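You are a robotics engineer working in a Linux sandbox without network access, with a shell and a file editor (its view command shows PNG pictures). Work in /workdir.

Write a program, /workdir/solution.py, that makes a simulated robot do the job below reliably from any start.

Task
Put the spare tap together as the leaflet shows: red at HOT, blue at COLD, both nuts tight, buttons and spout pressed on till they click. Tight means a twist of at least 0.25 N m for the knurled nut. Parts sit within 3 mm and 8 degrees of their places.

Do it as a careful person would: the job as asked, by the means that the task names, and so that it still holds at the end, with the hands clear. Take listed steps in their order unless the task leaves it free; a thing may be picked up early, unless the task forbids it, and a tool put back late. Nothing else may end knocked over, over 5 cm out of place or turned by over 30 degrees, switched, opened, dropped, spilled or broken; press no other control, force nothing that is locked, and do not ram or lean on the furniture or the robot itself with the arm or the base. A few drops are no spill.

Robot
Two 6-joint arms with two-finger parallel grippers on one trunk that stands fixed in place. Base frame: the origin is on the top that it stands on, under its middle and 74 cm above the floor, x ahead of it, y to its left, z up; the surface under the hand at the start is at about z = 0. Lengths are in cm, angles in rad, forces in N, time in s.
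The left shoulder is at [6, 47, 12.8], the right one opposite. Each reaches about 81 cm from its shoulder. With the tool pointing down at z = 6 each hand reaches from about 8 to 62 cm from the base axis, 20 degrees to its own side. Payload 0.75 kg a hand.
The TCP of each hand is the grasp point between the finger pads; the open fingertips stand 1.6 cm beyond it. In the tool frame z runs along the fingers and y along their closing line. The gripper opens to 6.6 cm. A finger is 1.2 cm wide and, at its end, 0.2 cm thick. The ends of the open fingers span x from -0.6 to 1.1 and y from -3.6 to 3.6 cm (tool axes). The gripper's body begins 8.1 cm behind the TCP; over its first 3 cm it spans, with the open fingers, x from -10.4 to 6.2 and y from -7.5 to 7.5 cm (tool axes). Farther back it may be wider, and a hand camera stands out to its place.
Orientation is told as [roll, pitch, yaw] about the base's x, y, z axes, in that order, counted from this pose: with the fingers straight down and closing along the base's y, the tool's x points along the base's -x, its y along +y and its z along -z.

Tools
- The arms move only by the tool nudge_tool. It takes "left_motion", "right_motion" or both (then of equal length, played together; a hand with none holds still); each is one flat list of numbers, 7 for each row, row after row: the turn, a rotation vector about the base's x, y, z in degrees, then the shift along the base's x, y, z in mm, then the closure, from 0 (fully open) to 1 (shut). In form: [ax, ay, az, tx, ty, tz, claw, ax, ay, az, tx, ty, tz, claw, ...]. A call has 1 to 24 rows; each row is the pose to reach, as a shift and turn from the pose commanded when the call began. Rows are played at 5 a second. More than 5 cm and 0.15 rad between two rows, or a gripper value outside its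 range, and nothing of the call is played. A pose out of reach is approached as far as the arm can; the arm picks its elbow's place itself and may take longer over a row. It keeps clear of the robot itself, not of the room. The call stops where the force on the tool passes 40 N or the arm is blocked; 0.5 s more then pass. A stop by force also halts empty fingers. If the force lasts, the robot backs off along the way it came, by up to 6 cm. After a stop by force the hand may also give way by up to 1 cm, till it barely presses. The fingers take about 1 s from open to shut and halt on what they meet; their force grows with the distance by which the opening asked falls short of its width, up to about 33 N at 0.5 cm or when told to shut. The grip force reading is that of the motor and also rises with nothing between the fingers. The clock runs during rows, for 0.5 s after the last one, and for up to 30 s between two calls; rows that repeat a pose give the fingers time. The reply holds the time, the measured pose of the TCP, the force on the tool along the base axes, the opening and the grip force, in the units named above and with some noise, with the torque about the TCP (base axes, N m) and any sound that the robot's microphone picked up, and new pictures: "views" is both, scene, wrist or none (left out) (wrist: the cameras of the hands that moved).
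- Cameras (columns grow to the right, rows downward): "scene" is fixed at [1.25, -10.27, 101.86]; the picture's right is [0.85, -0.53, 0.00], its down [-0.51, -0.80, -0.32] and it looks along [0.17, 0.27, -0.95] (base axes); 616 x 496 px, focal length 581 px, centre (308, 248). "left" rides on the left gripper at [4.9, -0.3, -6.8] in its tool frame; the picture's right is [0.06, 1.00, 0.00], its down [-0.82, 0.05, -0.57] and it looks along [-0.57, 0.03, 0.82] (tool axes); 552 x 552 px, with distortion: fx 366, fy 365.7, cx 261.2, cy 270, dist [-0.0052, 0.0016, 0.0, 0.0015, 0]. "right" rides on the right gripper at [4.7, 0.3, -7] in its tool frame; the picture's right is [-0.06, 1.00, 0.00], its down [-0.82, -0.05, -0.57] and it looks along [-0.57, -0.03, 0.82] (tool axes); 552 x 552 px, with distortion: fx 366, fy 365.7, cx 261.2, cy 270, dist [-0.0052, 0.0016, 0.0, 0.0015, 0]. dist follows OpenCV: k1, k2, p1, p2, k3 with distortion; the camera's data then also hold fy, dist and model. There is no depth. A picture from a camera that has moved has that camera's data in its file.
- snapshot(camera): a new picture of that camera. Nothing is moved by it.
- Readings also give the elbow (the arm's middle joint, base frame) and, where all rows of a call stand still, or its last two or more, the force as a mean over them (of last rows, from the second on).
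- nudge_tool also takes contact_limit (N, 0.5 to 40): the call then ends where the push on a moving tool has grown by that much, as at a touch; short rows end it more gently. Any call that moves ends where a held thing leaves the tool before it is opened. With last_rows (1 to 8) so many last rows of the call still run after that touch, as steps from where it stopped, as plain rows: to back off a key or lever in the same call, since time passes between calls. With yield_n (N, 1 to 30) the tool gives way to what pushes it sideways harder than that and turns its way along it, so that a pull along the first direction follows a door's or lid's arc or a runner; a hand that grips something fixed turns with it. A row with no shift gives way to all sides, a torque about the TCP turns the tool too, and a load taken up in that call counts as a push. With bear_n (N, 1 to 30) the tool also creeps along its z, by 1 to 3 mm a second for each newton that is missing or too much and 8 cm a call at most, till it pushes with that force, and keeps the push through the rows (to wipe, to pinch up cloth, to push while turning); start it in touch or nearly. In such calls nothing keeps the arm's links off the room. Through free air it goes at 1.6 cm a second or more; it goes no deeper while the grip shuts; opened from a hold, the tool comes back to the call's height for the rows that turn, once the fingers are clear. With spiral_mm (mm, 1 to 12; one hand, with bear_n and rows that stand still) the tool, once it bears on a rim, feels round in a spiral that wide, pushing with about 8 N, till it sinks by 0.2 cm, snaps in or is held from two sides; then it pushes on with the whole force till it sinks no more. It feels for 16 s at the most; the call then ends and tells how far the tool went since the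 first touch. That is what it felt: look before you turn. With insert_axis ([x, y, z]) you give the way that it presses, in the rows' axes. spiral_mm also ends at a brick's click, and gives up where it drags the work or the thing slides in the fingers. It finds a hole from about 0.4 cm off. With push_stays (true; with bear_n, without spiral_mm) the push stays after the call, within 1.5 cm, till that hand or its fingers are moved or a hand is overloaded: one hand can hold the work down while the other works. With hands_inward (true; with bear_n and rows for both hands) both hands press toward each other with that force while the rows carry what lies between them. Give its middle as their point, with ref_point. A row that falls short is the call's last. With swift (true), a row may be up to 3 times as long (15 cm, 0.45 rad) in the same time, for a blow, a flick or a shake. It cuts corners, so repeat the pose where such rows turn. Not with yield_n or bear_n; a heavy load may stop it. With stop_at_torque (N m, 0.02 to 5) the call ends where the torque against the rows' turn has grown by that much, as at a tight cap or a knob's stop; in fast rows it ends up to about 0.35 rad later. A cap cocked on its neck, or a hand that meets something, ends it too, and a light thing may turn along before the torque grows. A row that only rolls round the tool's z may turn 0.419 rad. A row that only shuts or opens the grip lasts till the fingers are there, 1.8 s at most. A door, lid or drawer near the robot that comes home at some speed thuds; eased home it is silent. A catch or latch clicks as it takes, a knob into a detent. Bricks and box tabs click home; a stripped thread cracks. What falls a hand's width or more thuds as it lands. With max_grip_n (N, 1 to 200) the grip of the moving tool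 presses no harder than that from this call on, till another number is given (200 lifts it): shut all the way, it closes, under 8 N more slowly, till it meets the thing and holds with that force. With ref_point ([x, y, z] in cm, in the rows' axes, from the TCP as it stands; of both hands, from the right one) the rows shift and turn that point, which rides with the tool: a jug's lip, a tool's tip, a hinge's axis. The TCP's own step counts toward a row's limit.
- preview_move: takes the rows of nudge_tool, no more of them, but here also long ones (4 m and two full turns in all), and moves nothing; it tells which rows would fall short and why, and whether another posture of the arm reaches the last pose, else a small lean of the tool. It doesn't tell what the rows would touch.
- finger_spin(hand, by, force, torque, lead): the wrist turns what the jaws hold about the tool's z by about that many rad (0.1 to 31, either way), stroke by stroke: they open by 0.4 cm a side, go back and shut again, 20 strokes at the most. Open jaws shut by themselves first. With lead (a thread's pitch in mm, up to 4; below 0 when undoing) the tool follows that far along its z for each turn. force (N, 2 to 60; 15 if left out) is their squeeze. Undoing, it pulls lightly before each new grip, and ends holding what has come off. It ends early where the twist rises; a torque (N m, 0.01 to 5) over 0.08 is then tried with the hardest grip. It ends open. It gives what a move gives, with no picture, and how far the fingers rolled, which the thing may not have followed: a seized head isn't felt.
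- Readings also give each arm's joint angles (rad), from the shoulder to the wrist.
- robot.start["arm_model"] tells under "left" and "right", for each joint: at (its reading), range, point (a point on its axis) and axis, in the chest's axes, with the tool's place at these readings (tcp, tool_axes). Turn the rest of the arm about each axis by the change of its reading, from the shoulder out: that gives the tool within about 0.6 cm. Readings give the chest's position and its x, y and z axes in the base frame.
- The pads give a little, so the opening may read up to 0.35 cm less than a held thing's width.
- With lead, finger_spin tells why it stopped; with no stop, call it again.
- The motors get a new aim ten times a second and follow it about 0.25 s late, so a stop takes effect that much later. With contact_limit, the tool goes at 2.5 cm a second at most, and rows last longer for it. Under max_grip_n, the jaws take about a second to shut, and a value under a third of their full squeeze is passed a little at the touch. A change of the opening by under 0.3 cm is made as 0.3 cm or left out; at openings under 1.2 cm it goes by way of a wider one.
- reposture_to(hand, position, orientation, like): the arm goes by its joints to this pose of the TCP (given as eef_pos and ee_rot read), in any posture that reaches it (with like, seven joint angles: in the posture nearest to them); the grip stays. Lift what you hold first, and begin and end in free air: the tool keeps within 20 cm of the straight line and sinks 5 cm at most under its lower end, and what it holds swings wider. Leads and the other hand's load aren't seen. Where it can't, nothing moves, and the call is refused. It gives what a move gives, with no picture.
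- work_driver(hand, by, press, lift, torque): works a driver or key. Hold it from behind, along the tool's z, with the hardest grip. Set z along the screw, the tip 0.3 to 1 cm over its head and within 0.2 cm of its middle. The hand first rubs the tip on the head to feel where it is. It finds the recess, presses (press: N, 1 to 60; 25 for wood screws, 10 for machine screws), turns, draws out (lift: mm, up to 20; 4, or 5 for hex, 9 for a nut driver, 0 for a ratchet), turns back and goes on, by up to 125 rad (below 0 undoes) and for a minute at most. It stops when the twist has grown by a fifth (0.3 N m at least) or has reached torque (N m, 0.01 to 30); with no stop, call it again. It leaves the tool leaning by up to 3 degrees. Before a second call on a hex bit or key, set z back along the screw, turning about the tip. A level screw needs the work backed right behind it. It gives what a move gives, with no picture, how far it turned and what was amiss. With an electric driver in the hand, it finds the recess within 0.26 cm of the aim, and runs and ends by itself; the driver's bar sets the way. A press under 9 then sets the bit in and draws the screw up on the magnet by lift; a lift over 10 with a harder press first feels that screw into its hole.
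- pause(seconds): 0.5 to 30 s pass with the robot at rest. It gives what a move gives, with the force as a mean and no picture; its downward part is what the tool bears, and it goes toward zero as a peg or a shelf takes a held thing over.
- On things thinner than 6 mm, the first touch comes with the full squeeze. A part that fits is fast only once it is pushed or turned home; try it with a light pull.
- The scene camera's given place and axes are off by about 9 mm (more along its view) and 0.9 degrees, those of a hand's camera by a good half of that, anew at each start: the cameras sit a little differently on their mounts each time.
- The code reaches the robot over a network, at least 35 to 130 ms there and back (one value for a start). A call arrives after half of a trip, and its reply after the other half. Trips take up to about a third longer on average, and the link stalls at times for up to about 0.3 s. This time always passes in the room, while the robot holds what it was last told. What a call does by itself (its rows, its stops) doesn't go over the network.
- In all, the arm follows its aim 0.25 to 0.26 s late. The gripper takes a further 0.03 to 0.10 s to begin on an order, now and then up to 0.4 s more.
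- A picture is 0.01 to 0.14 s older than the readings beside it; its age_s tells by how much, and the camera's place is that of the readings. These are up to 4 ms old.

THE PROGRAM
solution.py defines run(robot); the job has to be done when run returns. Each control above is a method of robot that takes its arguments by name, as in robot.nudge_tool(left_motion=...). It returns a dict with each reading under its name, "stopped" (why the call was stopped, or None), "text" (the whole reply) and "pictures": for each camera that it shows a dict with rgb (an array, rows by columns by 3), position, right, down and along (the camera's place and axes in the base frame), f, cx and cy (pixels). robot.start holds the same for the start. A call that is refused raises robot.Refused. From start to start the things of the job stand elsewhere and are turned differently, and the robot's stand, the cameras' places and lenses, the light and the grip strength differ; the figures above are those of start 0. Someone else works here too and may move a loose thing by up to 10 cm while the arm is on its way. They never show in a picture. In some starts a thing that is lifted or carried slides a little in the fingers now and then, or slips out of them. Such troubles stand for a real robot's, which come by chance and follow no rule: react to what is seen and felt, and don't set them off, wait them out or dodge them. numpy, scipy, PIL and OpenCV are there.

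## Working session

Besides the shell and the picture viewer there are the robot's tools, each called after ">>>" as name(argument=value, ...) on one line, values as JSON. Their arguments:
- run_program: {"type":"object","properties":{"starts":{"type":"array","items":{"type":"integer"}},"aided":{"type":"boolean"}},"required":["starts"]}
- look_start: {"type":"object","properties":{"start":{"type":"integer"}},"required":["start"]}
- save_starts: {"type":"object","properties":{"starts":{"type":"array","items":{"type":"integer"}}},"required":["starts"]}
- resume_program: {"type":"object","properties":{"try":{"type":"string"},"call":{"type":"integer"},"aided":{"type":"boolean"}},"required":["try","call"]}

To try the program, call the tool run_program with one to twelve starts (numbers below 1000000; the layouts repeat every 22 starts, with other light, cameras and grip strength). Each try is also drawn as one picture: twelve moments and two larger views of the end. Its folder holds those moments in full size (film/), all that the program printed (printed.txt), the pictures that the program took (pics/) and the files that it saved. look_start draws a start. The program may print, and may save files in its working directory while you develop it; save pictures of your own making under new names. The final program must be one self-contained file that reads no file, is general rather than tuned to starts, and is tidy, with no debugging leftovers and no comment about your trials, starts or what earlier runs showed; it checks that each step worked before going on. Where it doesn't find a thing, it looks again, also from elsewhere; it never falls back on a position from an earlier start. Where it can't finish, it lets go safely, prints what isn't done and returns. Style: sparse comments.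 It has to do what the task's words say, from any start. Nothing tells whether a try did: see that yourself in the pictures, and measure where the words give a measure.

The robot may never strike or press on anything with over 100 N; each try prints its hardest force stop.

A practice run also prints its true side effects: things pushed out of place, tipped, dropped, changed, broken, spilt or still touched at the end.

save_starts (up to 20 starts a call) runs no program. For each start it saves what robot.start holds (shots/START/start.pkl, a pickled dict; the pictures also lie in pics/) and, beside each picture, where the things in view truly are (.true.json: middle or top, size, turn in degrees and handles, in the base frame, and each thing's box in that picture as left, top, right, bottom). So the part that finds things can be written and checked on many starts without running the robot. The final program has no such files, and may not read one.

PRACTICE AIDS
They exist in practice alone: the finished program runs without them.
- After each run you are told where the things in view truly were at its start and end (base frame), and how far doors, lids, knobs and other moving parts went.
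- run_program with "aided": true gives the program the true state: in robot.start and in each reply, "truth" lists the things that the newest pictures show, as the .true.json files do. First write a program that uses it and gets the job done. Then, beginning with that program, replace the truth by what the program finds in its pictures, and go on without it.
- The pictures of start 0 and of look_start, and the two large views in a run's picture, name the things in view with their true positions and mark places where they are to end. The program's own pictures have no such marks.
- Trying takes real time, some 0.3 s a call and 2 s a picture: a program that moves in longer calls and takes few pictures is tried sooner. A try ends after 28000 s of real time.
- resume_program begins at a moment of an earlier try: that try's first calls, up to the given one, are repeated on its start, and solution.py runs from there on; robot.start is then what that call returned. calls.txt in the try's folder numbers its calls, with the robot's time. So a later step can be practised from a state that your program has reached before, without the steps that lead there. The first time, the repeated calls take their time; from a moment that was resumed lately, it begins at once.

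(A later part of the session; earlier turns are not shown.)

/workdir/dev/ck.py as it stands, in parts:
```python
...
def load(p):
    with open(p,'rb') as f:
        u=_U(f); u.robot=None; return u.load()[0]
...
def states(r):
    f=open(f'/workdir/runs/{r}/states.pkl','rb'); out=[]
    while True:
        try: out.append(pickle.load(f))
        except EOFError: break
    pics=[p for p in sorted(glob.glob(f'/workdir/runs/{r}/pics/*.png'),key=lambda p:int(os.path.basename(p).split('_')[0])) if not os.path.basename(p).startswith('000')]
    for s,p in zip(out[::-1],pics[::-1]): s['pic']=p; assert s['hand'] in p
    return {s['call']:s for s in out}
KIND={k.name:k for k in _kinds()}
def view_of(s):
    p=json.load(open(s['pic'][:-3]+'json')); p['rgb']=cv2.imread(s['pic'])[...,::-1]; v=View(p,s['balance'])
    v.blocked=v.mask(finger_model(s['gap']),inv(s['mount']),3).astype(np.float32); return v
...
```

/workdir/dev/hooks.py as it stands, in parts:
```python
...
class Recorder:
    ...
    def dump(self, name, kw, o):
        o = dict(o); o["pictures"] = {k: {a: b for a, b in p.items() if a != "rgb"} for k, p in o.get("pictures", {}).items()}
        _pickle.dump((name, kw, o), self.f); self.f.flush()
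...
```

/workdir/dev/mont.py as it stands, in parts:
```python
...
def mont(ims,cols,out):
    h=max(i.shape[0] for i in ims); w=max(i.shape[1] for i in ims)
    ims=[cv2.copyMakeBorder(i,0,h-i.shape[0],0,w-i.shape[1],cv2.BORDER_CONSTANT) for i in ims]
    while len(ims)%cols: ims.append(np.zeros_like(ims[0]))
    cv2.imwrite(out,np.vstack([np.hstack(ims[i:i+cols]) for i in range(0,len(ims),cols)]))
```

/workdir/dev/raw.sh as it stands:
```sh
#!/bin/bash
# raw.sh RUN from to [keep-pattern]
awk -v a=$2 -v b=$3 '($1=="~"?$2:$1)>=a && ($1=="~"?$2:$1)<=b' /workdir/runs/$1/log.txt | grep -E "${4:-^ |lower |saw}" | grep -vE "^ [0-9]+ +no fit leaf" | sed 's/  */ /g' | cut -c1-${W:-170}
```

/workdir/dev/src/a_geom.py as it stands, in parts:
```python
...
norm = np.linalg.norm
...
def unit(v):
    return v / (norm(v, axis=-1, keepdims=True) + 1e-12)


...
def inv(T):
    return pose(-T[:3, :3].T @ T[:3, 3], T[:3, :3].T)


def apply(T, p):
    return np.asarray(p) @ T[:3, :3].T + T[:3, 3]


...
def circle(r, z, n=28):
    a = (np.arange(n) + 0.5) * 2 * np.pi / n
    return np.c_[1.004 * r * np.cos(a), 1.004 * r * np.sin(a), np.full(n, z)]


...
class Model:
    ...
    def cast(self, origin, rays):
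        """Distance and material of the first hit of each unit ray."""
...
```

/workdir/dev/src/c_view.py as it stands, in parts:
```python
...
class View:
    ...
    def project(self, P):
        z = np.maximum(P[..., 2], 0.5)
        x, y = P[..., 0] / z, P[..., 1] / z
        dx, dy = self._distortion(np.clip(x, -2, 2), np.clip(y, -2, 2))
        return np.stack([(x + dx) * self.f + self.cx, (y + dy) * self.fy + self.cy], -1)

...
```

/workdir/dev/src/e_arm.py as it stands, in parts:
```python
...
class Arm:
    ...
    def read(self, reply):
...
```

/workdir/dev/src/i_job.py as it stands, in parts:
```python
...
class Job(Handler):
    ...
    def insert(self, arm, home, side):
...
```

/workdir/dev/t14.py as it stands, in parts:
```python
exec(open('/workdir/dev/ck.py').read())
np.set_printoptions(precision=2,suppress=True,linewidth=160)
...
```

```bash
cd /workdir; dev/raw.sh 019_start53 44 226 "held|entry|lowered|placed|pick|gap |refind|plan|TROUBLE" | grep -v "lower " | cut -c1-130; cat dev/an.py; python dev/an.py 019_start53 70 160
```

```text
 44 plan red cartridge [ 30. -12.48 3.11] 32 28 cost 3.2 ('left', 16, array([40.3 , 19.86, 4.49]), True)
 58 pick red cartridge left [-0.79 -0.22 0.62 0.39 0.21 0.09] [-4.2 8.1 -1.4]
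 59 gap 0.7 25.8
 64 held True [ 0.32 0.12 -0.82 0.12 -1.28 -0.22] 0.7 q 0.96
 67 held True [ 0.29 0.11 -0.5 0.12 -1.05 -0.33] 0.7 q 0.78
 70 entry red cartridge [ 0.2 -0.01 19.67 0.36 0.32 0.07]
 77 lowered red cartridge [-0.14 0.92 1.11 0.28 0.02 0.14] [-1.4 -0.8 18.1]
 78 refind best 13 q 0.69 plain 8 q 0.64
 78 held True [ 4.72 -0.73 -9.97 0.37 -0.36 -0.15] 0.7 q 0.53
 81 held True [ 4.85 -0.78 -9.7 0.55 -0.51 0.28] 0.7 q 0.68
 89 entry red cartridge [-0.09 -0.21 16.99 -0.17 -1.02 0.09]
 92 lowered red cartridge [-0.19 -0.07 11.46 0.37 -0.43 0.29] [-5.5 3.3 16.7]
 93 refind best 15 q 0.65 plain 12 q 0.63
 93 held True [ 6.36 -1.13 -16.57 1.59 1.74 -0.54] 0.7 q 0.57
 96 held True [ 6.12 -1.56 -16.82 0.8 3.53 -1.15] 0.71 q 0.65
 105 entry red cartridge [ 1.91 -0.32 21.37 0.12 -0.49 0.03]
 107 lowered red cartridge [ 1.61 -0.38 19.22 0.6 -0.14 -0.3 ] [-7.3 4.2 17.9]
 108 refind best 18 q 0.66 plain 16 q 0.64
 108 held True [ 7.46 -1.57 -15.66 -0.13 2.07 -0.8 ] 0.71 q 0.60
 111 refind best 15 q 0.55 plain 11 q 0.51
 111 held True [ 7.9 -0.99 -15.43 0.74 1.34 -0.73] 0.71 q 0.59
 120 entry red cartridge [-0.59 -0.37 19.63 -0.84 1.29 0.15]
 121 lowered red cartridge [-0.55 -0.39 18.42 -0.25 1.75 0.01] [-3.3 -0.9 16.2]
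 122 refind best 15 q 0.60 plain 11 q 0.54
 122 held True [ 6.38 -0.77 -12.13 1.01 0.22 -1.41] 0.7 q 0.72
 125 refind best 16 q 0.62 plain 13 q 0.62
 125 held True [ 8.1 -1.04 -15.9 1.15 -1.59 -2.24] 0.7 q 0.60
 134 entry red cartridge [ 1.08 -0.23 18.94 0.12 -0.65 0.07]
 137 lowered red cartridge [ 0.5 0.7 18.74 0.39 -0.68 0.28] [-11.4 -1.2 21.6]
 138 refind best 12 q 0.57 plain 8 q 0.44
 138 held True [ 4.26 -1.32 -6.33 1.19 0.02 -2.84] 0.73 q 0.67
 141 refind best 14 q 0.62 plain 11 q 0.65
 141 held True [ 4.03 -1.32 -6.41 1.23 0.02 -2.86] 0.73 q 0.62
 150 entry red cartridge [-0.69 -0.26 13.25 0.06 -0.2 0.08]
 154 lowered red cartridge [-0.72 -0.12 7.71 0.32 -0.41 0.51] [-7.1 -2.5 17.4]
 155 refind best 15 q 0.70 plain 14 q 0.73
 155 held True [ 3.97 -0.93 -6.74 1.56 -0.18 -3.13] 0.71 q 0.62
 156 TROUBLE the red cartridge does not go on
 159 held True [ 3.69 -0.49 -5.91 0.86 -0.05 -2.23] 0.7 q 0.81
 173 plan red cartridge [12.17 1.28 3.1 ] 8 28 cost 1.6 ('left', 8, array([40.26, 19.97, 4.49]), True)
 184 pick red cartridge left [ 0.17 0.18 0.28 -0.26 -0.49 0.33] [ 0.2 -1.7 3. ]
 185 gap 0.7 26.1
 189 held True [-0.06 -0.03 -0.48 0.02 -0.03 -0.58] 0.7 q 0.78
 192 held True [-0.01 -0.04 -0.73 0.02 0.15 -0.68] 0.7 q 0.70
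 201 entry red cartridge [ 0.45 1.91 20.89 0.4 -0.35 -0.03]
 204 lowered red cartridge [ 1.43 2.84 17.67 0.65 -0.66 -0.07] [ 0.2 -1.7 17. ]
 205 refind best 17 q 0.70 plain 17 q 0.65
 205 held True [ 0. -0.03 -0.84 -0.08 0.15 -0.88] 0.7 q 0.63
 208 held True [ 0.05 -0.03 -0.92 -0.13 0.18 -0.95] 0.7 q 0.69
 214 entry red cartridge [ 0.29 -0.11 20.05 -0.92 0.63 0.18]
 219 lowered red cartridge [0.22 0.36 0.93 0.02 0.37 0.03] [-1.2 -1. 10.4]
 220 held True [ 0.02 -0.01 -0.93 -0.14 0.05 -1.15] 0.7 q 0.67
 225 placed red cartridge False [ 0. -0. 0. 0. 0. 0.]
 225 plan blue cartridge [52.04 6.8 3.1 ] 5 48 cost 2.8 ('left', -16, array([40.24, -0.03, 4.49]), True)
import sys,glob,cv2
sys.path.insert(0,'/workdir/dev'); from mont import mont
r=sorted(glob.glob('/workdir/runs/*%s'%sys.argv[1]))[-1] if not sys.argv[1].startswith('/') else sys.argv[1]
a,b=int(sys.argv[2]),int(sys.argv[3]); fs=[f for f in sorted(glob.glob(r+'/an/*.jpg')) if a<=int(f[-8:-4])<=b]
n=len(fs); cols=3 if n<=6 else 4 if n<=12 else 5; s=552 if n<=6 else 420 if n<=12 else 340
mont([cv2.resize(cv2.imread(f),(s,s),interpolation=cv2.INTER_AREA) for f in fs[:20]],min(cols,n),'/workdir/pics/m1.png'); print(r,n)
/workdir/runs/019_start53 12
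```

View /workdir/pics/m1.png

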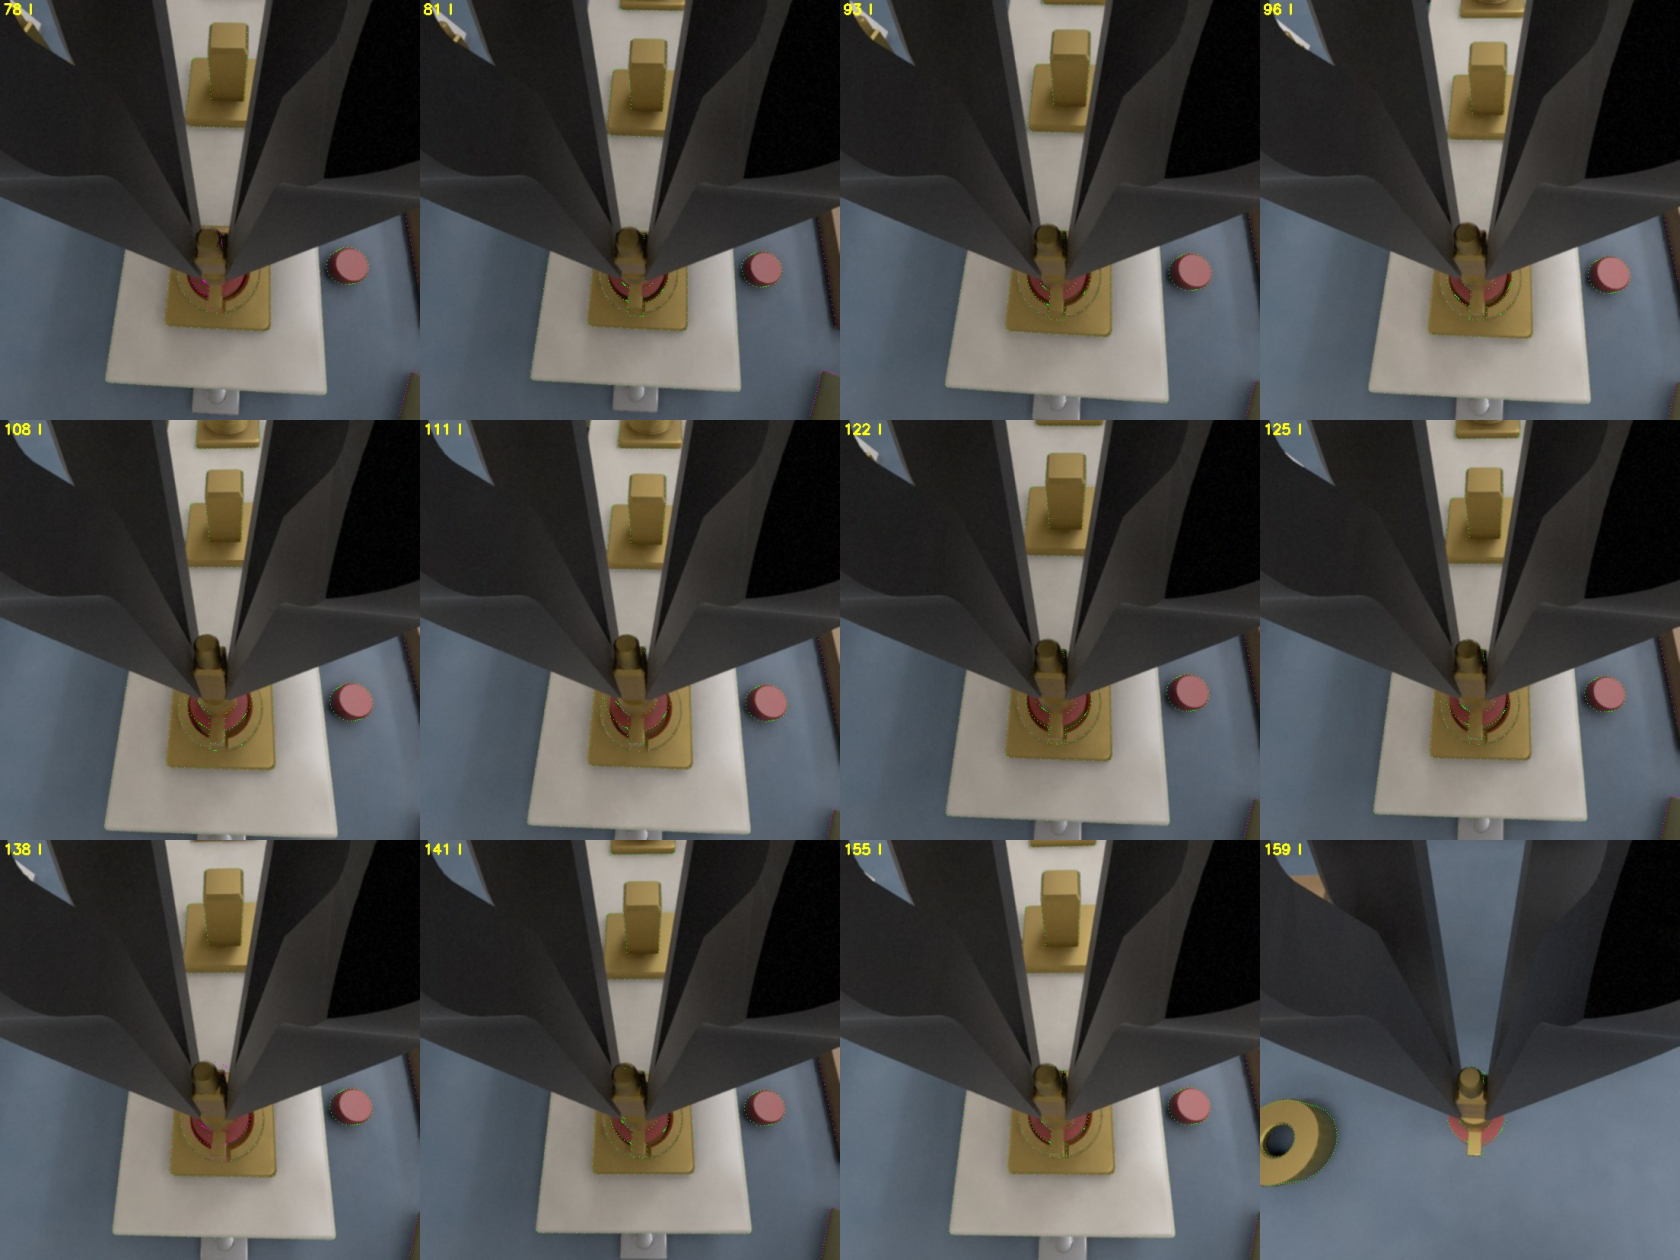

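```bash
cd /workdir; cat dev/src/c_view.py
```

```text
# ------------------------------------------------------------------ vision

def ramp(x, lo, hi):
    return np.clip((x - lo) / (hi - lo), 0, 1)


def table_colour(rgb, known=None):
    """The table's tint in this picture. It is the bluest of the large surfaces."""
    r, g, b = np.log(cv2.blur(rgb.astype(np.float32), (5, 5))[::4, ::4].reshape(-1, 3) + 6).T
    tint = np.c_[(r + g) / 2 - b, r - g]
    if known is None:
        return np.median(tint[tint[:, 0] < np.percentile(tint[:, 0], 3) + 0.1], 0)
    plain = norm(tint - known, axis=1) < 0.1
    return (known + np.median(tint[plain], 0)) / 2 if plain.mean() > 0.12 else known


class View:
    """A picture with its lens, and maps of how much each pixel looks like each material."""

    def __init__(self, picture, balance):
        self.f, self.fy = picture["f"], picture.get("fy", picture["f"])
        self.cx, self.cy = picture["cx"], picture["cy"]
        self.dist = np.array(picture.get("dist", np.zeros(5)), float)
        u, _, vt = np.linalg.svd(np.array([picture["right"], picture["down"], picture["along"]], float).T)
        self.told = pose(picture["position"], u @ vt)
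        self.rgb = cv2.GaussianBlur(picture["rgb"].astype(np.float32), (0, 0), 0.7)
        self.height, self.width = self.rgb.shape[:2]
        r, g, b = np.moveaxis(np.log(self.rgb + 6), 2, 0)
        self.yellow = (r + g) / 2 - b - balance[0]
        self.red = r - g - balance[1]
        self.light = (r + g + b) / 3
        self.maps = np.dstack([self.yellow, self.red, self.light]).astype(np.float32)
        self.blocked = np.zeros(self.rgb.shape[:2], np.float32)
        warm = self.red - 0.3 * self.yellow
        self.looks = {
            TABLE: ramp(np.abs(self.yellow), 0.14, 0.08) * ramp(np.abs(self.red), 0.12, 0.07),
            BRASS: ramp(self.yellow, 0.36, 0.54) * ramp(warm, 0.17, 0.12),
            WOOD: ramp(self.yellow, 0.42, 0.52) * ramp(warm, 0.13, 0.18) * ramp(warm, 0.42, 0.3),
            RED: ramp(warm, 0.3, 0.5),
            BLUE: ramp(-self.yellow, 0.1, 0.25),
        }
        plain = self.light[self.looks[TABLE] > 0.5]
        level = np.median(plain) if len(plain) > 2000 else np.median(self.light) - 0.3
        self.looks[WHITE] = (ramp(self.yellow, 0.14, 0.22) * ramp(self.yellow, 0.55, 0.45) * ramp(warm, 0.25, 0.2)
                             * ramp(self.light - level, -0.1, 0.15))

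    def _distortion(self, x, y):
        k1, k2, p1, p2, k3 = self.dist
        r2 = np.minimum(x * x + y * y, 3)
        k = r2 * (k1 + r2 * (k2 + r2 * k3))
        return x * k + 2 * p1 * x * y + p2 * (r2 + 2 * x * x), y * k + p1 * (r2 + 2 * y * y) + 2 * p2 * x * y

    def project(self, P):
        z = np.maximum(P[..., 2], 0.5)
        x, y = P[..., 0] / z, P[..., 1] / z
        dx, dy = self._distortion(np.clip(x, -2, 2), np.clip(y, -2, 2))
        return np.stack([(x + dx) * self.f + self.cx, (y + dy) * self.fy + self.cy], -1)

    def rays(self, uv):
        x, y = (uv[..., 0] - self.cx) / self.f, (uv[..., 1] - self.cy) / self.fy
        dx, dy = self._distortion(x, y)
        return unit(np.stack([x - dx, y - dy, np.ones_like(x)], -1))

    def inside(self, uv, margin=3):
        return (uv > margin).all(-1) & (uv[..., 0] < self.width - 1 - margin) & (uv[..., 1] < self.height - 1 - margin)

    def sample(self, image, uv):
        flat = uv.reshape(len(uv), -1, 2).astype(np.float32)
        out = cv2.remap(image, flat[..., 0], flat[..., 1], cv2.INTER_LINEAR, borderMode=cv2.BORDER_REPLICATE)
        return out.reshape(uv.shape[:-1] + image.shape[2:])

    def outlines(self, model, T):
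        """Picture polygons of a model's pieces, the farthest first, then of its holes."""
        shapes = []
        for piece in sorted(model.pieces, key=lambda p: -norm(apply(T, p[3]))):
            P = apply(T, piece[5])
            if P[:, 2].min() < 1 < P[:, 2].max():
                a, b = P[P[:, 2] >= 1][:, None], P[P[:, 2] < 1][None]
                P = np.vstack([a[:, 0], (a + (b - a) * (a[..., 2:] - 1) / (a[..., 2:] - b[..., 2:])).reshape(-1, 3)])
            if P[:, 2].min() > 0.9:
                shapes.append((cv2.convexHull(self.project(P).astype(np.float32))[:, 0], piece[2]))
        eye = inv(T)[:3, 3]
        return shapes + [(self.project(apply(T, ring)), HOLE) for ring, n in model.holes if (eye - ring[0]) @ n > 0]

    def mask(self, model, T, grow=0):
        out = np.zeros((self.height, self.width), np.uint8)
        for polygon, _ in self.outlines(model, T):
            corners = np.round(polygon * 8).astype(np.int32)
            cv2.fillConvexPoly(out, corners, 1, shift=3)
            if grow:
                cv2.polylines(out, [corners], True, 1, 2 * grow, shift=3)
        return out

    def agreement(self, model, T, others):
        """The share of a model that is in plain sight, and the share of that where the table shows instead."""
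        P = apply(T, model.probes)
        uv = self.project(P)
        clear = self.inside(uv) & (P[:, 2] > 1.5) & (self.sample(self.blocked, uv) < 0.01)
        if clear.any():
            clear &= cast(others, unit(P))[0] > model.cast(inv(T)[:3, 3], unit(P) @ T[:3, :3])[0] - 0.1
        return clear.mean(), self.sample(self.looks[TABLE], uv)[clear].sum() / max(clear.sum(), 1)


class Evidence:
    """Coarse maps of what speaks for or against each material, where the picture is not yet accounted for."""

    def __init__(self, view, unexplained, step):
        self.view, self.step, self.pad = view, step, 40

        def coarse(image):
            small = cv2.resize(image.astype(np.float32), None, fx=1 / step, fy=1 / step, interpolation=cv2.INTER_AREA)
            return cv2.copyMakeBorder(small, *[self.pad] * 4, cv2.BORDER_CONSTANT)

        self.of = {m: coarse(view.looks[m] * unexplained) for m in (BRASS, WHITE, RED, BLUE, WOOD)}
        table, total = coarse(view.looks[TABLE] * (view.blocked < 0.01)), sum(self.of.values())
        self.inner = {m: 1.4 * e - 0.4 * total - 2 * table for m, e in self.of.items()}
        self.inner[HOLE] = 0.3 * table - 0.5 * self.of[BRASS]

    def match(self, model, T, colour, slide):
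        """Best gain of a model's silhouette within so many pixels of its place, and its offset there."""
        shapes = [((p + 0.5) / self.step - 0.5 + self.pad, m) for p, m in self.view.outlines(model, T)]
        if not shapes:
            return -np.inf, np.zeros(2)
        r = min(int(slide / self.step) + 1, self.pad - 1)
        points, size = np.vstack([p for p, _ in shapes]), np.array(self.inner[HOLE].shape[::-1])
        lo = np.clip(np.floor(points.min(0)) - 3, r, size - r - 1).astype(int)
        hi = np.clip(np.ceil(points.max(0)) + 3, lo + 1, size - r).astype(int)
        label = np.zeros((hi - lo)[::-1], np.uint8)
        for polygon, material in shapes:
            inset = polygon - 0.35 * unit(polygon - polygon.mean(0))
            cv2.fillConvexPoly(label, np.round((inset - lo) * 8).astype(np.int32), material, shift=3)
        window = np.s_[lo[1] - r:hi[1] + r, lo[0] - r:hi[0] + r]
        ring = (cv2.dilate(label, np.ones((5, 5))) > 0) & (label == 0)
        layers = [(self.inner[m], label == m) for m in {m for _, m in shapes} if m in self.inner]
        gain = sum(cv2.matchTemplate(e[window], t.astype(np.float32), cv2.TM_CCORR)
                   for e, t in layers + [(-0.6 * self.of[colour], ring)])
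        _, best, _, at = cv2.minMaxLoc(gain)
        return best * self.step ** 2, (np.array(at) - r) * self.step


def cast(bodies, rays):
    """First hit of camera rays among (model, pose in the camera) pairs."""
    depth, material = np.full(len(rays), np.inf), np.zeros(len(rays), int)
    for model, T in bodies:
        c = apply(T, model.centre)
        if len(rays) and c @ c - max((rays @ c).max(), 0) ** 2 < model.radius ** 2:
            d, m = model.cast(inv(T)[:3, 3], rays @ T[:3, :3])
            material = np.where(d < depth, m, material)
            depth = np.minimum(d, depth)
    return depth, material


def contrast(maps, inner, outer):
    """A value that falls from 1 to 0 where the inner material gives way to the outer one."""
    yellow, red, light = np.moveaxis(maps, -1, 0)
    if inner == outer or inner == HOLE:
        return light * (-2.0 if inner == HOLE else 2.0)
    if RED in (inner, outer):
        value, first = ramp(red - 0.3 * np.maximum(yellow - 0.4, 0), *((0.15, 0.8) if BRASS not in (inner, outer) else (0.4, 0.9))), RED
    elif DARK in (inner, outer):
        value, first = -1.2 * light, DARK
    elif BLUE in (inner, outer):
        value, first = ramp(-yellow, *((0.08, 0.45) if TABLE in (inner, outer) else (-0.6, 0.4))), BLUE
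    elif TABLE in (inner, outer):
        value, first = -ramp(yellow, 0.08, 0.6 if WHITE not in (inner, outer) else 0.4), TABLE
    elif WHITE in (inner, outer):
        value, first = -ramp(yellow, 0.5, 1.0), WHITE
    else:
        value, first = ramp(red - 0.35 * yellow, 0.0, 0.25), WOOD
    return value if inner == first else -value


class Outline:
    """The visible edge points of a posed model, and what the picture shows across them."""

    def __init__(self, view, model, T, others=(), reach=8, inner_edges=True, lifted=False):
        P = apply(T, model.points)
        eye = inv(T)[:3, 3] - model.points
        f1, f2 = (model.n1 * eye).sum(1), (model.n2 * eye).sum(1)
        hole = model.material == HOLE
        rim = (f1 > 0.25 * norm(eye, axis=1)) & ((f2 > 0) | (not lifted))
        i = np.flatnonzero(np.where(hole, rim, f1 * f2 < 0) & (P[:, 2] > 1.5))
        uv = view.project(P[i])
        along = view.project(P[i] + 0.01 * model.tangent[i] @ T[:3, :3].T) - uv
        normal = unit(along[:, ::-1] * [1, -1])
        outward = np.where(hole[i, None], -model.n2[i], model.n1[i] / np.abs(f1[i, None]) + model.n2[i] / np.abs(f2[i, None]))
        normal *= np.sign(((view.project(P[i] + 0.01 * unit(outward) @ T[:3, :3].T) - uv) * normal).sum(1))[:, None]
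        weight = np.minimum(norm(along, axis=1) * 100 * model.length[i] / 6, 1)
        keep = view.inside(uv)
        i, uv, normal, weight = i[keep], uv[keep], normal[keep], weight[keep]
        own = norm(P[i], axis=1)
        bodies = [(model, T), *others]
        ahead, _ = cast(bodies, unit(P[i]) if len(i) else P[i])
        behind, outer = cast(bodies, view.rays(uv + 2.5 * normal))
        inner = model.material[i]
        keep = (ahead > own - 0.12) & ((behind > own + 0.05) | (inner == HOLE) | ((outer != inner) & (behind > own - 0.3)))
        if lifted:  # anything may show through a hole
            inner, outer = (np.where(hole[i], BRASS, m) for m in (inner, outer))
            keep |= hole[i] & (ahead > own - 0.12)
        if not inner_edges:
            keep &= inner != outer
        self.in_picture = weight[keep].sum()
        if keep.any():
            keep &= view.sample(view.blocked, uv) < 0.01
        self.index, self.uv, self.normal = i[keep], uv[keep], normal[keep]
        self.inner, self.outer = inner[keep], outer[keep]
        self.weight = weight[keep] * np.where(self.inner == self.outer, 0.3, 1)
        self.view, self.points, self.reach = view, model.points[self.index], reach
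        if len(self.index):
            self._scan()

    def _scan(self):
        steps = np.arange(-self.reach - 2, self.reach + 3)
        at = self.uv[:, None] + steps[:, None] * self.normal[:, None]
        maps, rgb = self.view.sample(self.view.maps, at), self.view.sample(self.view.rgb, at)
        value = np.zeros(at.shape[:2])
        for a, b in set(zip(self.inner, self.outer)):
            k = (self.inner == a) & (self.outer == b)
            value[k] = contrast(maps[k], a, b)
        fall = 0.5 * (value[:, :-4] + value[:, 1:-3] - value[:, 3:-1] - value[:, 4:])
        same = (self.inner == self.outer)[:, None]
        self.score = np.clip(np.where(same, np.abs(fall), fall), 0, 1)
        self.score[self.view.sample(self.view.blocked, at[:, 2:-2]) > 0.01] = 0
        self.slope = norm(rgb[:, 2:] - rgb[:, :-2], axis=2)
        self.steps = steps[2:-2]

    def match(self, expected, sigma):
        """Offset and strength of the likeliest edge near the expected offsets."""
        rows = np.arange(len(expected))
        k = (self.score * (0.02 + np.exp(-0.5 * ((self.steps - expected[:, None]) / sigma) ** 2))).argmax(1)
        strength = self.score[rows, k]
        near = np.clip(k[:, None] + [0, 1, 2], 1, self.slope.shape[1] - 2)
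        j = near[rows, self.slope[rows[:, None], near].argmax(1)]
        a, b, c = (self.slope[rows, j + d] for d in (-1, 0, 1))
        peak = (b >= a) & (b >= c)
        fine = np.clip(0.5 * (a - c) / np.minimum(a - 2 * b + c, -1e-6), -0.5, 0.5)
        return np.where(peak, j - 1 + fine, k) - self.reach, ramp(strength, 0.06, 0.4) * np.where(peak, 1, 0.4)

    def offsets(self, T):
        """How far each point has moved along its normal at pose T, and the derivative by a twist."""
        P = apply(T, self.points)
        n = self.normal * self.view.f / P[:, 2:]
        g = np.c_[n, -(n * P[:, :2]).sum(1) / P[:, 2]] @ T[:3, :3]
        return ((self.view.project(P) - self.uv) * self.normal).sum(1), np.c_[g, np.cross(self.points, g)]


class Fit:
    """A model's pose in a picture; info is what the picture tells about a twist in the model's frame."""

    def __init__(self, T, info=None, pull=None, quality=0.0, amount=0.0, seen=0.0):
        self.T, self.quality, self.amount, self.seen = T, quality, amount, seen
        self.info = np.zeros((6, 6)) if info is None else info
        self.pull = np.zeros(6) if pull is None else pull


def fit(view, model, T, cov, others=(), reaches=(12, 5, 3), start=None, lifted=False):
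    """Refine the pose T, known up to the covariance cov, from the model's edges."""
    prior, T0, T = np.linalg.inv(cov), T, T if start is None else start
    for reach in reaches:
        line = Outline(view, model, T, others, reach, reach < 6, lifted)
        if len(line.index) < 6:
            return Fit(T0)
        for sigma in np.geomspace(max(reach * 0.7, 2), max(reach * 0.2, 1.2), 4):
            offset, J = line.offsets(T)
            found, strength = line.match(offset, sigma)
            scale = max(sigma * 0.5, 0.6)
            x, away = np.zeros(6), untwist(inv(T0) @ T)
            for _ in range(3):
                error = found - offset - J @ x
                w = line.weight * strength / (1 + (error / scale) ** 2) ** 1.5 / (1.5 * scale) ** 2
                H = J.T @ (J * w[:, None])
                x = np.linalg.solve(H + prior, J.T @ (w * (found - offset)) - prior @ away)
            T = T @ twist(x)
    error = found - line.offsets(T)[0]
    good = line.weight * strength * (np.abs(error) < 1.05 + 0.022 * view.f / apply(T, line.points)[:, 2])
    main = line.inner != line.outer
    return Fit(T, H, J.T @ (w * error), good[main].sum() / (line.weight[main].sum() + 1), good.sum(),
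               line.weight.sum() / (line.in_picture + 1e-6))
```

```bash
cd /workdir; cat > dev/hv.py <<'E'
# crops of the annotated pictures: python dev/hv.py run:call ...
import sys,glob,cv2
sys.path.insert(0,'/workdir/dev'); from mont import mont
ims=[]
for a in sys.argv[1:]:
    r,c=a.split(':'); f=f'/workdir/runs/{r}/an/{int(c):04d}.jpg'
    im=cv2.imread(f)[190:470,140:420]; im=cv2.resize(im,(420,420),interpolation=cv2.INTER_CUBIC); cv2.putText(im,a[-8:],(4,18),0,.6,(0,255,255),2); ims.append(im)
mont(ims,4,'/workdir/pics/m1.png')
E
python dev/hv.py 019_start48:{418,421,424,465} 019_start48:468 019_start54:{465,524,527} 019_start61:{484,487} 019_start62:{575,578}; dev/raw.sh 019_start48 400 426 "held|lowered|entry" | grep -v "lower " | cut -c1-120
```

```text
 401 entry cover [-0.21 -0.21 69.99 0.76 0.1 -0.1 ]
 420 lowered cover [-0.66 0.56 0.48 -0.13 0.15 0.12] [-2.7 -0.9 15.2]
 421 held True [-3.55 -0.28 4.6 -0.06 0.22 0.15] 5.15 q 0.74
 424 held True [ 0.21 -0.04 0.66 0.03 0.95 0.1 ] 5.15 q 0.81
 425 entry cover [ 0.07 -0.21 71.26 0.11 0.7 -0.26][ WARN:0@0.009] global loadsave.cpp:275 findDecoder imread_('/workdir/runs/019_start48/an/0418.jpg'): can't open/read file: check file path/integrity
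Traceback (most recent call last):
  File "/workdir/dev/hv.py", line 7, in <module>
    im=cv2.imread(f)[190:470,140:420]; im=cv2.resize(im,(420,420),interpolation=cv2.INTER_CUBIC); cv2.putText(im,a[-8:],(4,18),0,.6,(0,255,255),2); ims.append(im)
       ~~~~~~~~~~~~~^^^^^^^^^^^^^^^^^
TypeError: 'NoneType' object is not subscriptable
```

```bash
cd /workdir; ls runs/019_start48/an | awk '$1>"0385" && $1<"0470"' | xargs; python dev/hv.py 019_start48:{421,424,446,465} 019_start48:468 019_start54:{465,524,527} 019_start61:{484,487} 019_start62:{575,578}
```

```text
0391.jpg 0394.jpg 0421.jpg 0424.jpg 0446.jpg 0451.jpg 0454.jpg 0456.jpg 0465.jpg 0468.jpg
```

View /workdir/pics/m1.png

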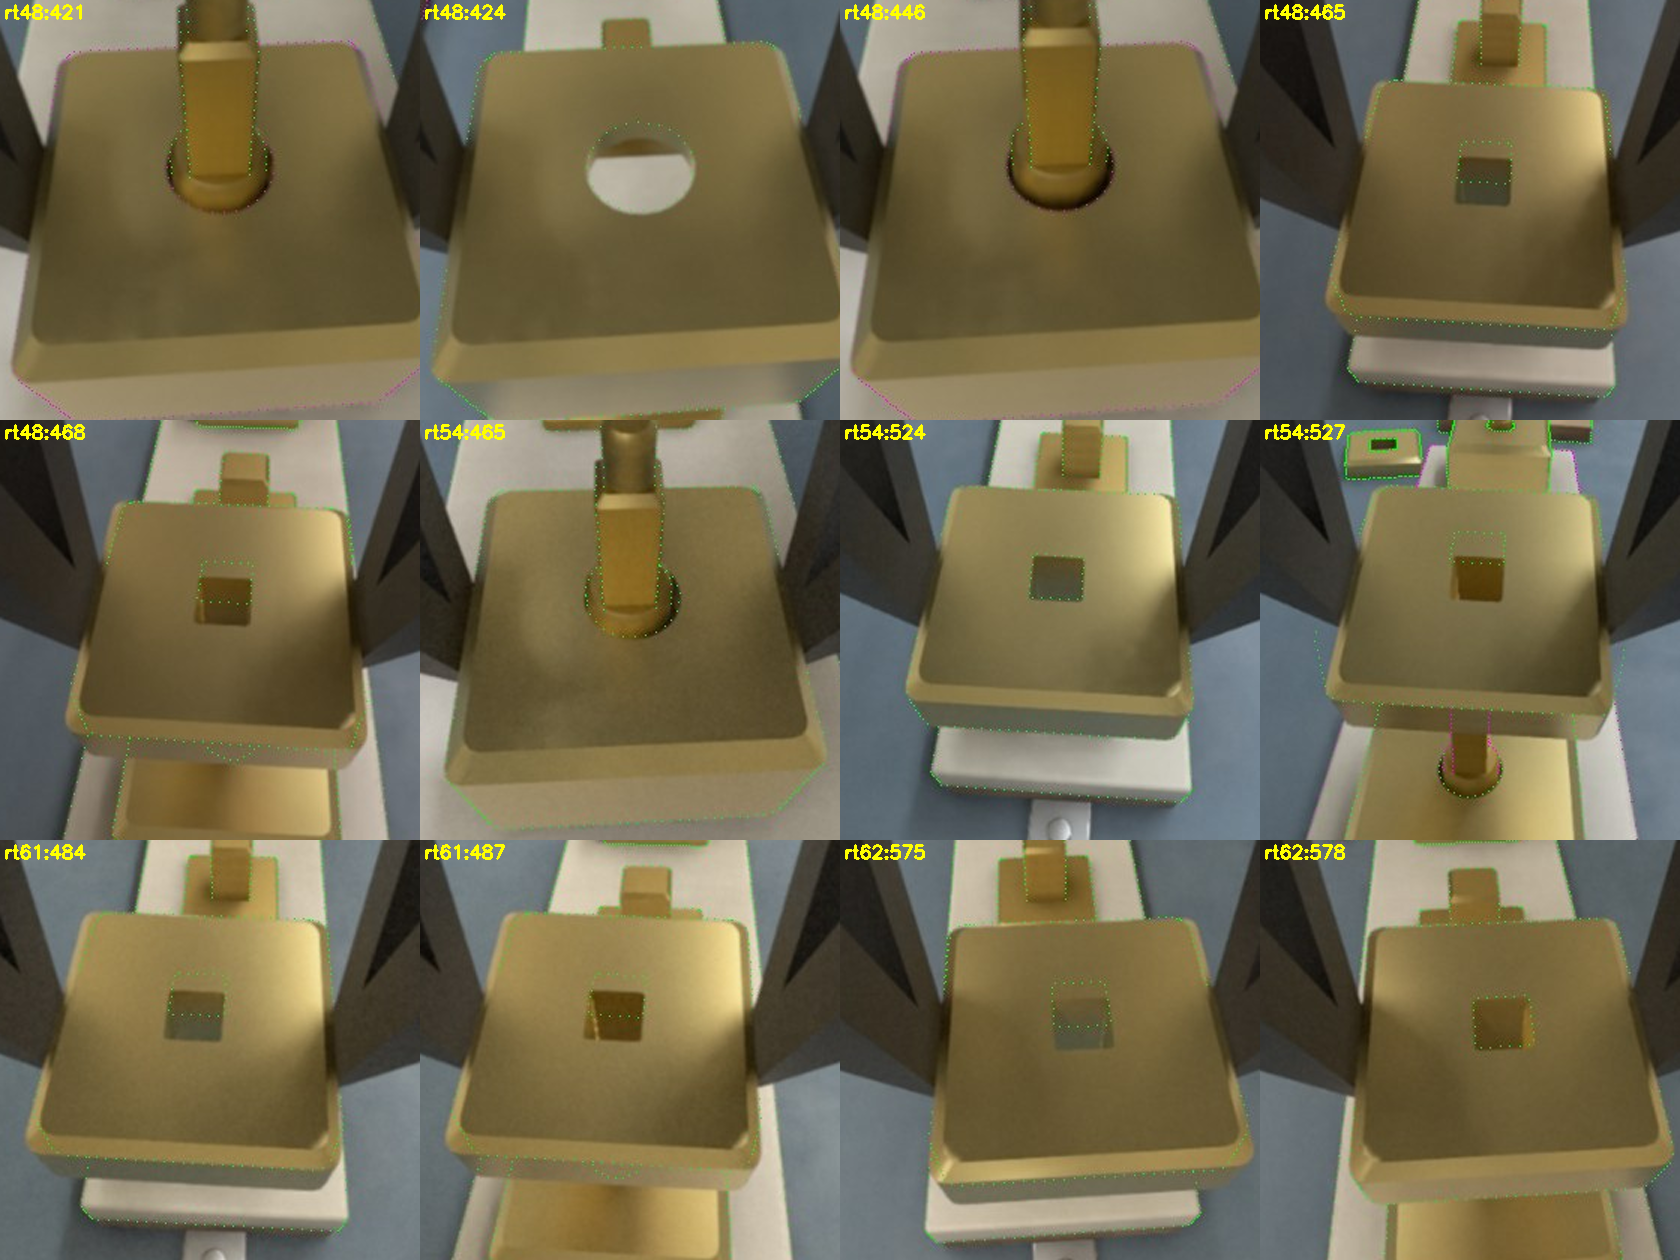

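```bash
cd /workdir; sed -n 75,203p dev/src/a_geom.py; cp -r dev/src dev/src_019
```

```text
    return np.degrees(np.arccos(np.clip((np.sum(A[:3, :3] * B[:3, :3]) - 1) / 2, -1, 1)))


def tilt(T):
    return np.degrees(np.arccos(np.clip(T[2, 2], -1, 1)))


def heading(T):
    return np.degrees(np.arctan2(T[1, 0] - T[0, 1], T[0, 0] + T[1, 1]))


def standing(x, y, yaw=0.0, z=0.0):
    return pose((x, y, z), rot(EZ * rad(yaw)))


def adjoint(T):
    """Maps a small twist in T's own frame to the frame that T is given in."""
    A = np.zeros((6, 6))
    A[:3, :3] = A[3:, 3:] = T[:3, :3]
    A[:3, 3:] = np.cross(T[:3, 3], T[:3, :3].T).T
    return A


def thin_out(points, cell):
    return points[np.unique(np.round(points / cell), axis=0, return_index=True)[1]]


def spread(shift, degrees, T=None):
    """Covariance of a twist with these deviations; with T they are along the base's axes, for a twist of T."""
    cov = np.diag(np.r_[np.broadcast_to(shift, 3), rad(np.broadcast_to(degrees, 3))] ** 2)
    A = np.eye(6) if T is None else adjoint(pose(R=T[:3, :3].T))
    return A @ cov @ A.T


# ------------------------------------------------------------ solid models

TABLE, BRASS, WHITE, RED, BLUE, WOOD, DARK, HOLE = range(8)


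def circle(r, z, n=28):
    a = (np.arange(n) + 0.5) * 2 * np.pi / n
    return np.c_[1.004 * r * np.cos(a), 1.004 * r * np.sin(a), np.full(n, z)]


def rect(hx, hy, z, r=0.0):
    steps = (0.0, 45.0, 90.0) if r else (0.0,)
    return np.array([[sx * (hx - r) + r * np.cos(rad(90 * k + a)), sy * (hy - r) + r * np.sin(rad(90 * k + a)), z]
                     for k, (sx, sy) in enumerate(((1, 1), (-1, 1), (-1, -1), (1, -1))) for a in steps])


class Model:
    """Convex pieces for ray casting and collisions, and points along their edges for fitting."""

    def __init__(self, spacing=0.2):
        self.spacing = spacing
        self.pieces, self.edges, self.holes = [], [], []

    def loft(self, rings, material, at=(0, 0, 0), convex=True, fitted=True):
        V = np.array(rings, float) + at
        nxt = np.roll(V, -1, 1)
        side = unit(np.cross(nxt[1:] - V[:-1], V[1:] - nxt[:-1]) * np.sign(
            np.cross(V[0] - V[0].mean(0), nxt[0] - V[0]).sum(0) @ (V[1].mean(0) - V[0].mean(0))))
        cap = unit(np.cross(V - V.mean(1, keepdims=True), nxt - V).sum(1))
        cap *= np.sign(cap[0] @ (V[1].mean(0) - V[0].mean(0)))
        for a, b in [(0, len(V) - 1)] if convex else [(k, k + 1) for k in range(len(V) - 1)]:
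            pts = V[a:b + 1].reshape(-1, 3)
            n = np.vstack([side[a:b].reshape(-1, 3), -cap[a], cap[b]])
            centre = pts.mean(0)
            self.pieces.append((n, (pts @ n.T).max(0), material, centre, norm(pts - centre, axis=1).max(), pts))
        if fitted:
            faces = np.concatenate([np.broadcast_to(-cap[0], V[:1].shape), side, np.broadcast_to(cap[-1], V[:1].shape)])
            self._edge(V, nxt, faces[:-1], faces[1:], material)
            self._edge(V[:-1], V[1:], np.roll(side, 1, 1), side, material)
        return self

    def box(self, lo, hi, material, fitted=True):
        c, h = (np.array(lo) + hi) / 2, (np.array(hi) - lo) / 2
        return self.loft([rect(h[0], h[1], -h[2]), rect(h[0], h[1], h[2])], material, c, fitted=fitted)

    def hole(self, ring, up=1.0):
        n = np.broadcast_to(EZ * up, ring.shape)
        a, b = ring, np.roll(ring, -1, 0)
        self._edge(a, b, n, unit(np.cross(EZ, b - a)), HOLE)
        self.holes.append((ring, EZ * up))
        return self

    def _edge(self, a, b, n1, n2, material):
        rows = np.concatenate([a, b, n1, n2], -1).reshape(-1, 12)
        self.edges.append(np.c_[rows, np.full(len(rows), material)])

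    def done(self):
        E = np.vstack(self.edges)
        length = norm(E[:, 3:6] - E[:, :3], axis=1)
        count = np.maximum(1, np.round(length / self.spacing)).astype(int)
        self.edge_of = i = np.repeat(np.arange(len(E)), count)
        self.share = np.concatenate([(np.arange(c) + 0.5) / c for c in count])[:, None]
        self.points = E[i, :3] * (1 - self.share) + E[i, 3:6] * self.share
        self.tangent = unit(E[i, 3:6] - E[i, :3])
        self.n1, self.n2, self.material = E[i, 6:9], E[i, 9:12], E[i, 12].astype(int)
        self.length = (length / count)[i]
        self.corners = np.vstack([p[5] for p in self.pieces])
        self.centre = (self.corners.min(0) + self.corners.max(0)) / 2
        self.radius = norm(self.corners - self.centre, axis=1).max()
        self.probes = np.vstack([0.75 * p[5][::1 + len(p[5]) // 24] + 0.25 * p[3] for p in self.pieces])
        self.skin = thin_out(self.points, 0.6)
        return self

    def cast(self, origin, rays):
        """Distance and material of the first hit of each unit ray."""
        depth, material = np.full(len(rays), np.inf), np.zeros(len(rays), int)
        for n, d, mat, centre, radius, _ in self.pieces:
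            c = centre - origin
            i = np.flatnonzero(c @ c - np.maximum(rays @ c, 0) ** 2 < radius ** 2)
            if len(i):
                slope = rays[i] @ n.T + 1e-12
                t = (d - n @ origin) / slope
                enter = np.where(slope < 0, t, -np.inf).max(1)
                hit = (enter < np.where(slope > 0, t, np.inf).min(1)) & (enter > 0) & (enter < depth[i])
                depth[i[hit]], material[i[hit]] = enter[hit], mat
        return depth, material

    def clearance(self, points, limit=3.0):
        """Roughly the distance of each point from the model, up to the limit."""
        out = np.full(len(points), float(limit))
        for n, d, _, centre, radius, _ in self.pieces:
            i = np.flatnonzero(((points - centre) ** 2).sum(1) < (radius + limit) ** 2)
            if len(i):
                out[i] = np.minimum(out[i], (points[i] @ n.T - d).max(1))
        return out
```

```bash
cd /workdir; cat > dev/hset.py <<'E'
# collects the held looks of some runs
exec(open('/workdir/dev/ck.py').read())
out=[]
for r in sorted(os.listdir('/workdir/runs')):
    if not r.startswith(tuple(sys.argv[1:])): continue
    try: S=states(r)
    except Exception as e: print(r,e); continue
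    log=[l.split() for l in open(f'/workdir/runs/{r}/log.txt')]
    picks=[int(l[0]) for l in log if l[1]=='pick']; low=[int(l[0])+1 for l in log if l[1]=='lowered']
    for c,s in S.items():
        h=[t for t in s['things'] if t[3]=='Arm']
        if h and s['gap']>0.25 and s['gap']<6:
            s=dict(s,run=r,kind=h[0][0],T=h[0][1],pick=max(p for p in picks if p<c),low=c in low); out.append(s)
pickle.dump(out,open('/workdir/dev/hset.pkl','wb')); print(len(out))
import collections; print(collections.Counter(s['kind'] for s in out))
E
python dev/hset.py 019 018 017
cat > dev/hc.py <<'E'
exec(open('/workdir/dev/ck.py').read())
H=pickle.load(open('/workdir/dev/hset.pkl','rb'))
rng=np.random.default_rng(int(sys.argv[1])); ims=[]
for name in sys.argv[2:]:
    c=[s for s in H if s['kind'].endswith(name)]; s=c[rng.integers(len(c))]; v=view_of(s); m=KIND[s['kind']].model; T=s['T']
    im=np.ascontiguousarray((255*(np.clip(cv2.imread(s['pic']),0,255)/255.)**.7).astype('uint8')); Z=3
    im=cv2.resize(im,None,fx=Z,fy=Z,interpolation=cv2.INTER_CUBIC)
    eye=inv(T)[:3,3]-m.points; f1,f2=(m.n1*eye).sum(1),(m.n2*eye).sum(1); P=apply(T,m.points)
    vis=(cast([(m,T)],unit(P))[0]>norm(P,axis=1)-.12)
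    for sel,col in ((f1*f2<0,(0,255,0)),((f1>0)&(f2>0)&((m.n1*m.n2).sum(1)<.9),(0,0,255))):
        for p in (v.project(P[sel&vis])+.5)*Z-.5: cv2.circle(im,(int(round(p[0])),int(round(p[1]))),1,col,-1)
    uv=np.clip(v.project(apply(T,m.corners)),0,551); lo,hi=uv.min(0),uv.max(0); c=((lo+hi)/2*Z).astype(int); h=int(max(hi-lo)*Z/2)+20
    im=cv2.copyMakeBorder(im,900,900,900,900,cv2.BORDER_CONSTANT)[c[1]+900-h:c[1]+900+h,c[0]+900-h:c[0]+900+h]
    im=cv2.resize(im,(560,560),interpolation=cv2.INTER_AREA)[::-1,::-1].copy(); cv2.putText(im,'%s:%d'%(s['run'][-7:],s['call']),(4,18),0,.6,(0,255,255),2); ims.append(im)
mont(ims,3,'/workdir/pics/m1.png')
E
python dev/hc.py 0 cartridge cartridge nut cover handle flange
```

```text
1167
Counter({'nut': 234, 'cover': 218, 'red cartridge': 202, 'handle': 142, 'spout': 96, 'blue cartridge': 82, 'blue button': 68, 'red button': 63, 'flange': 62})
```

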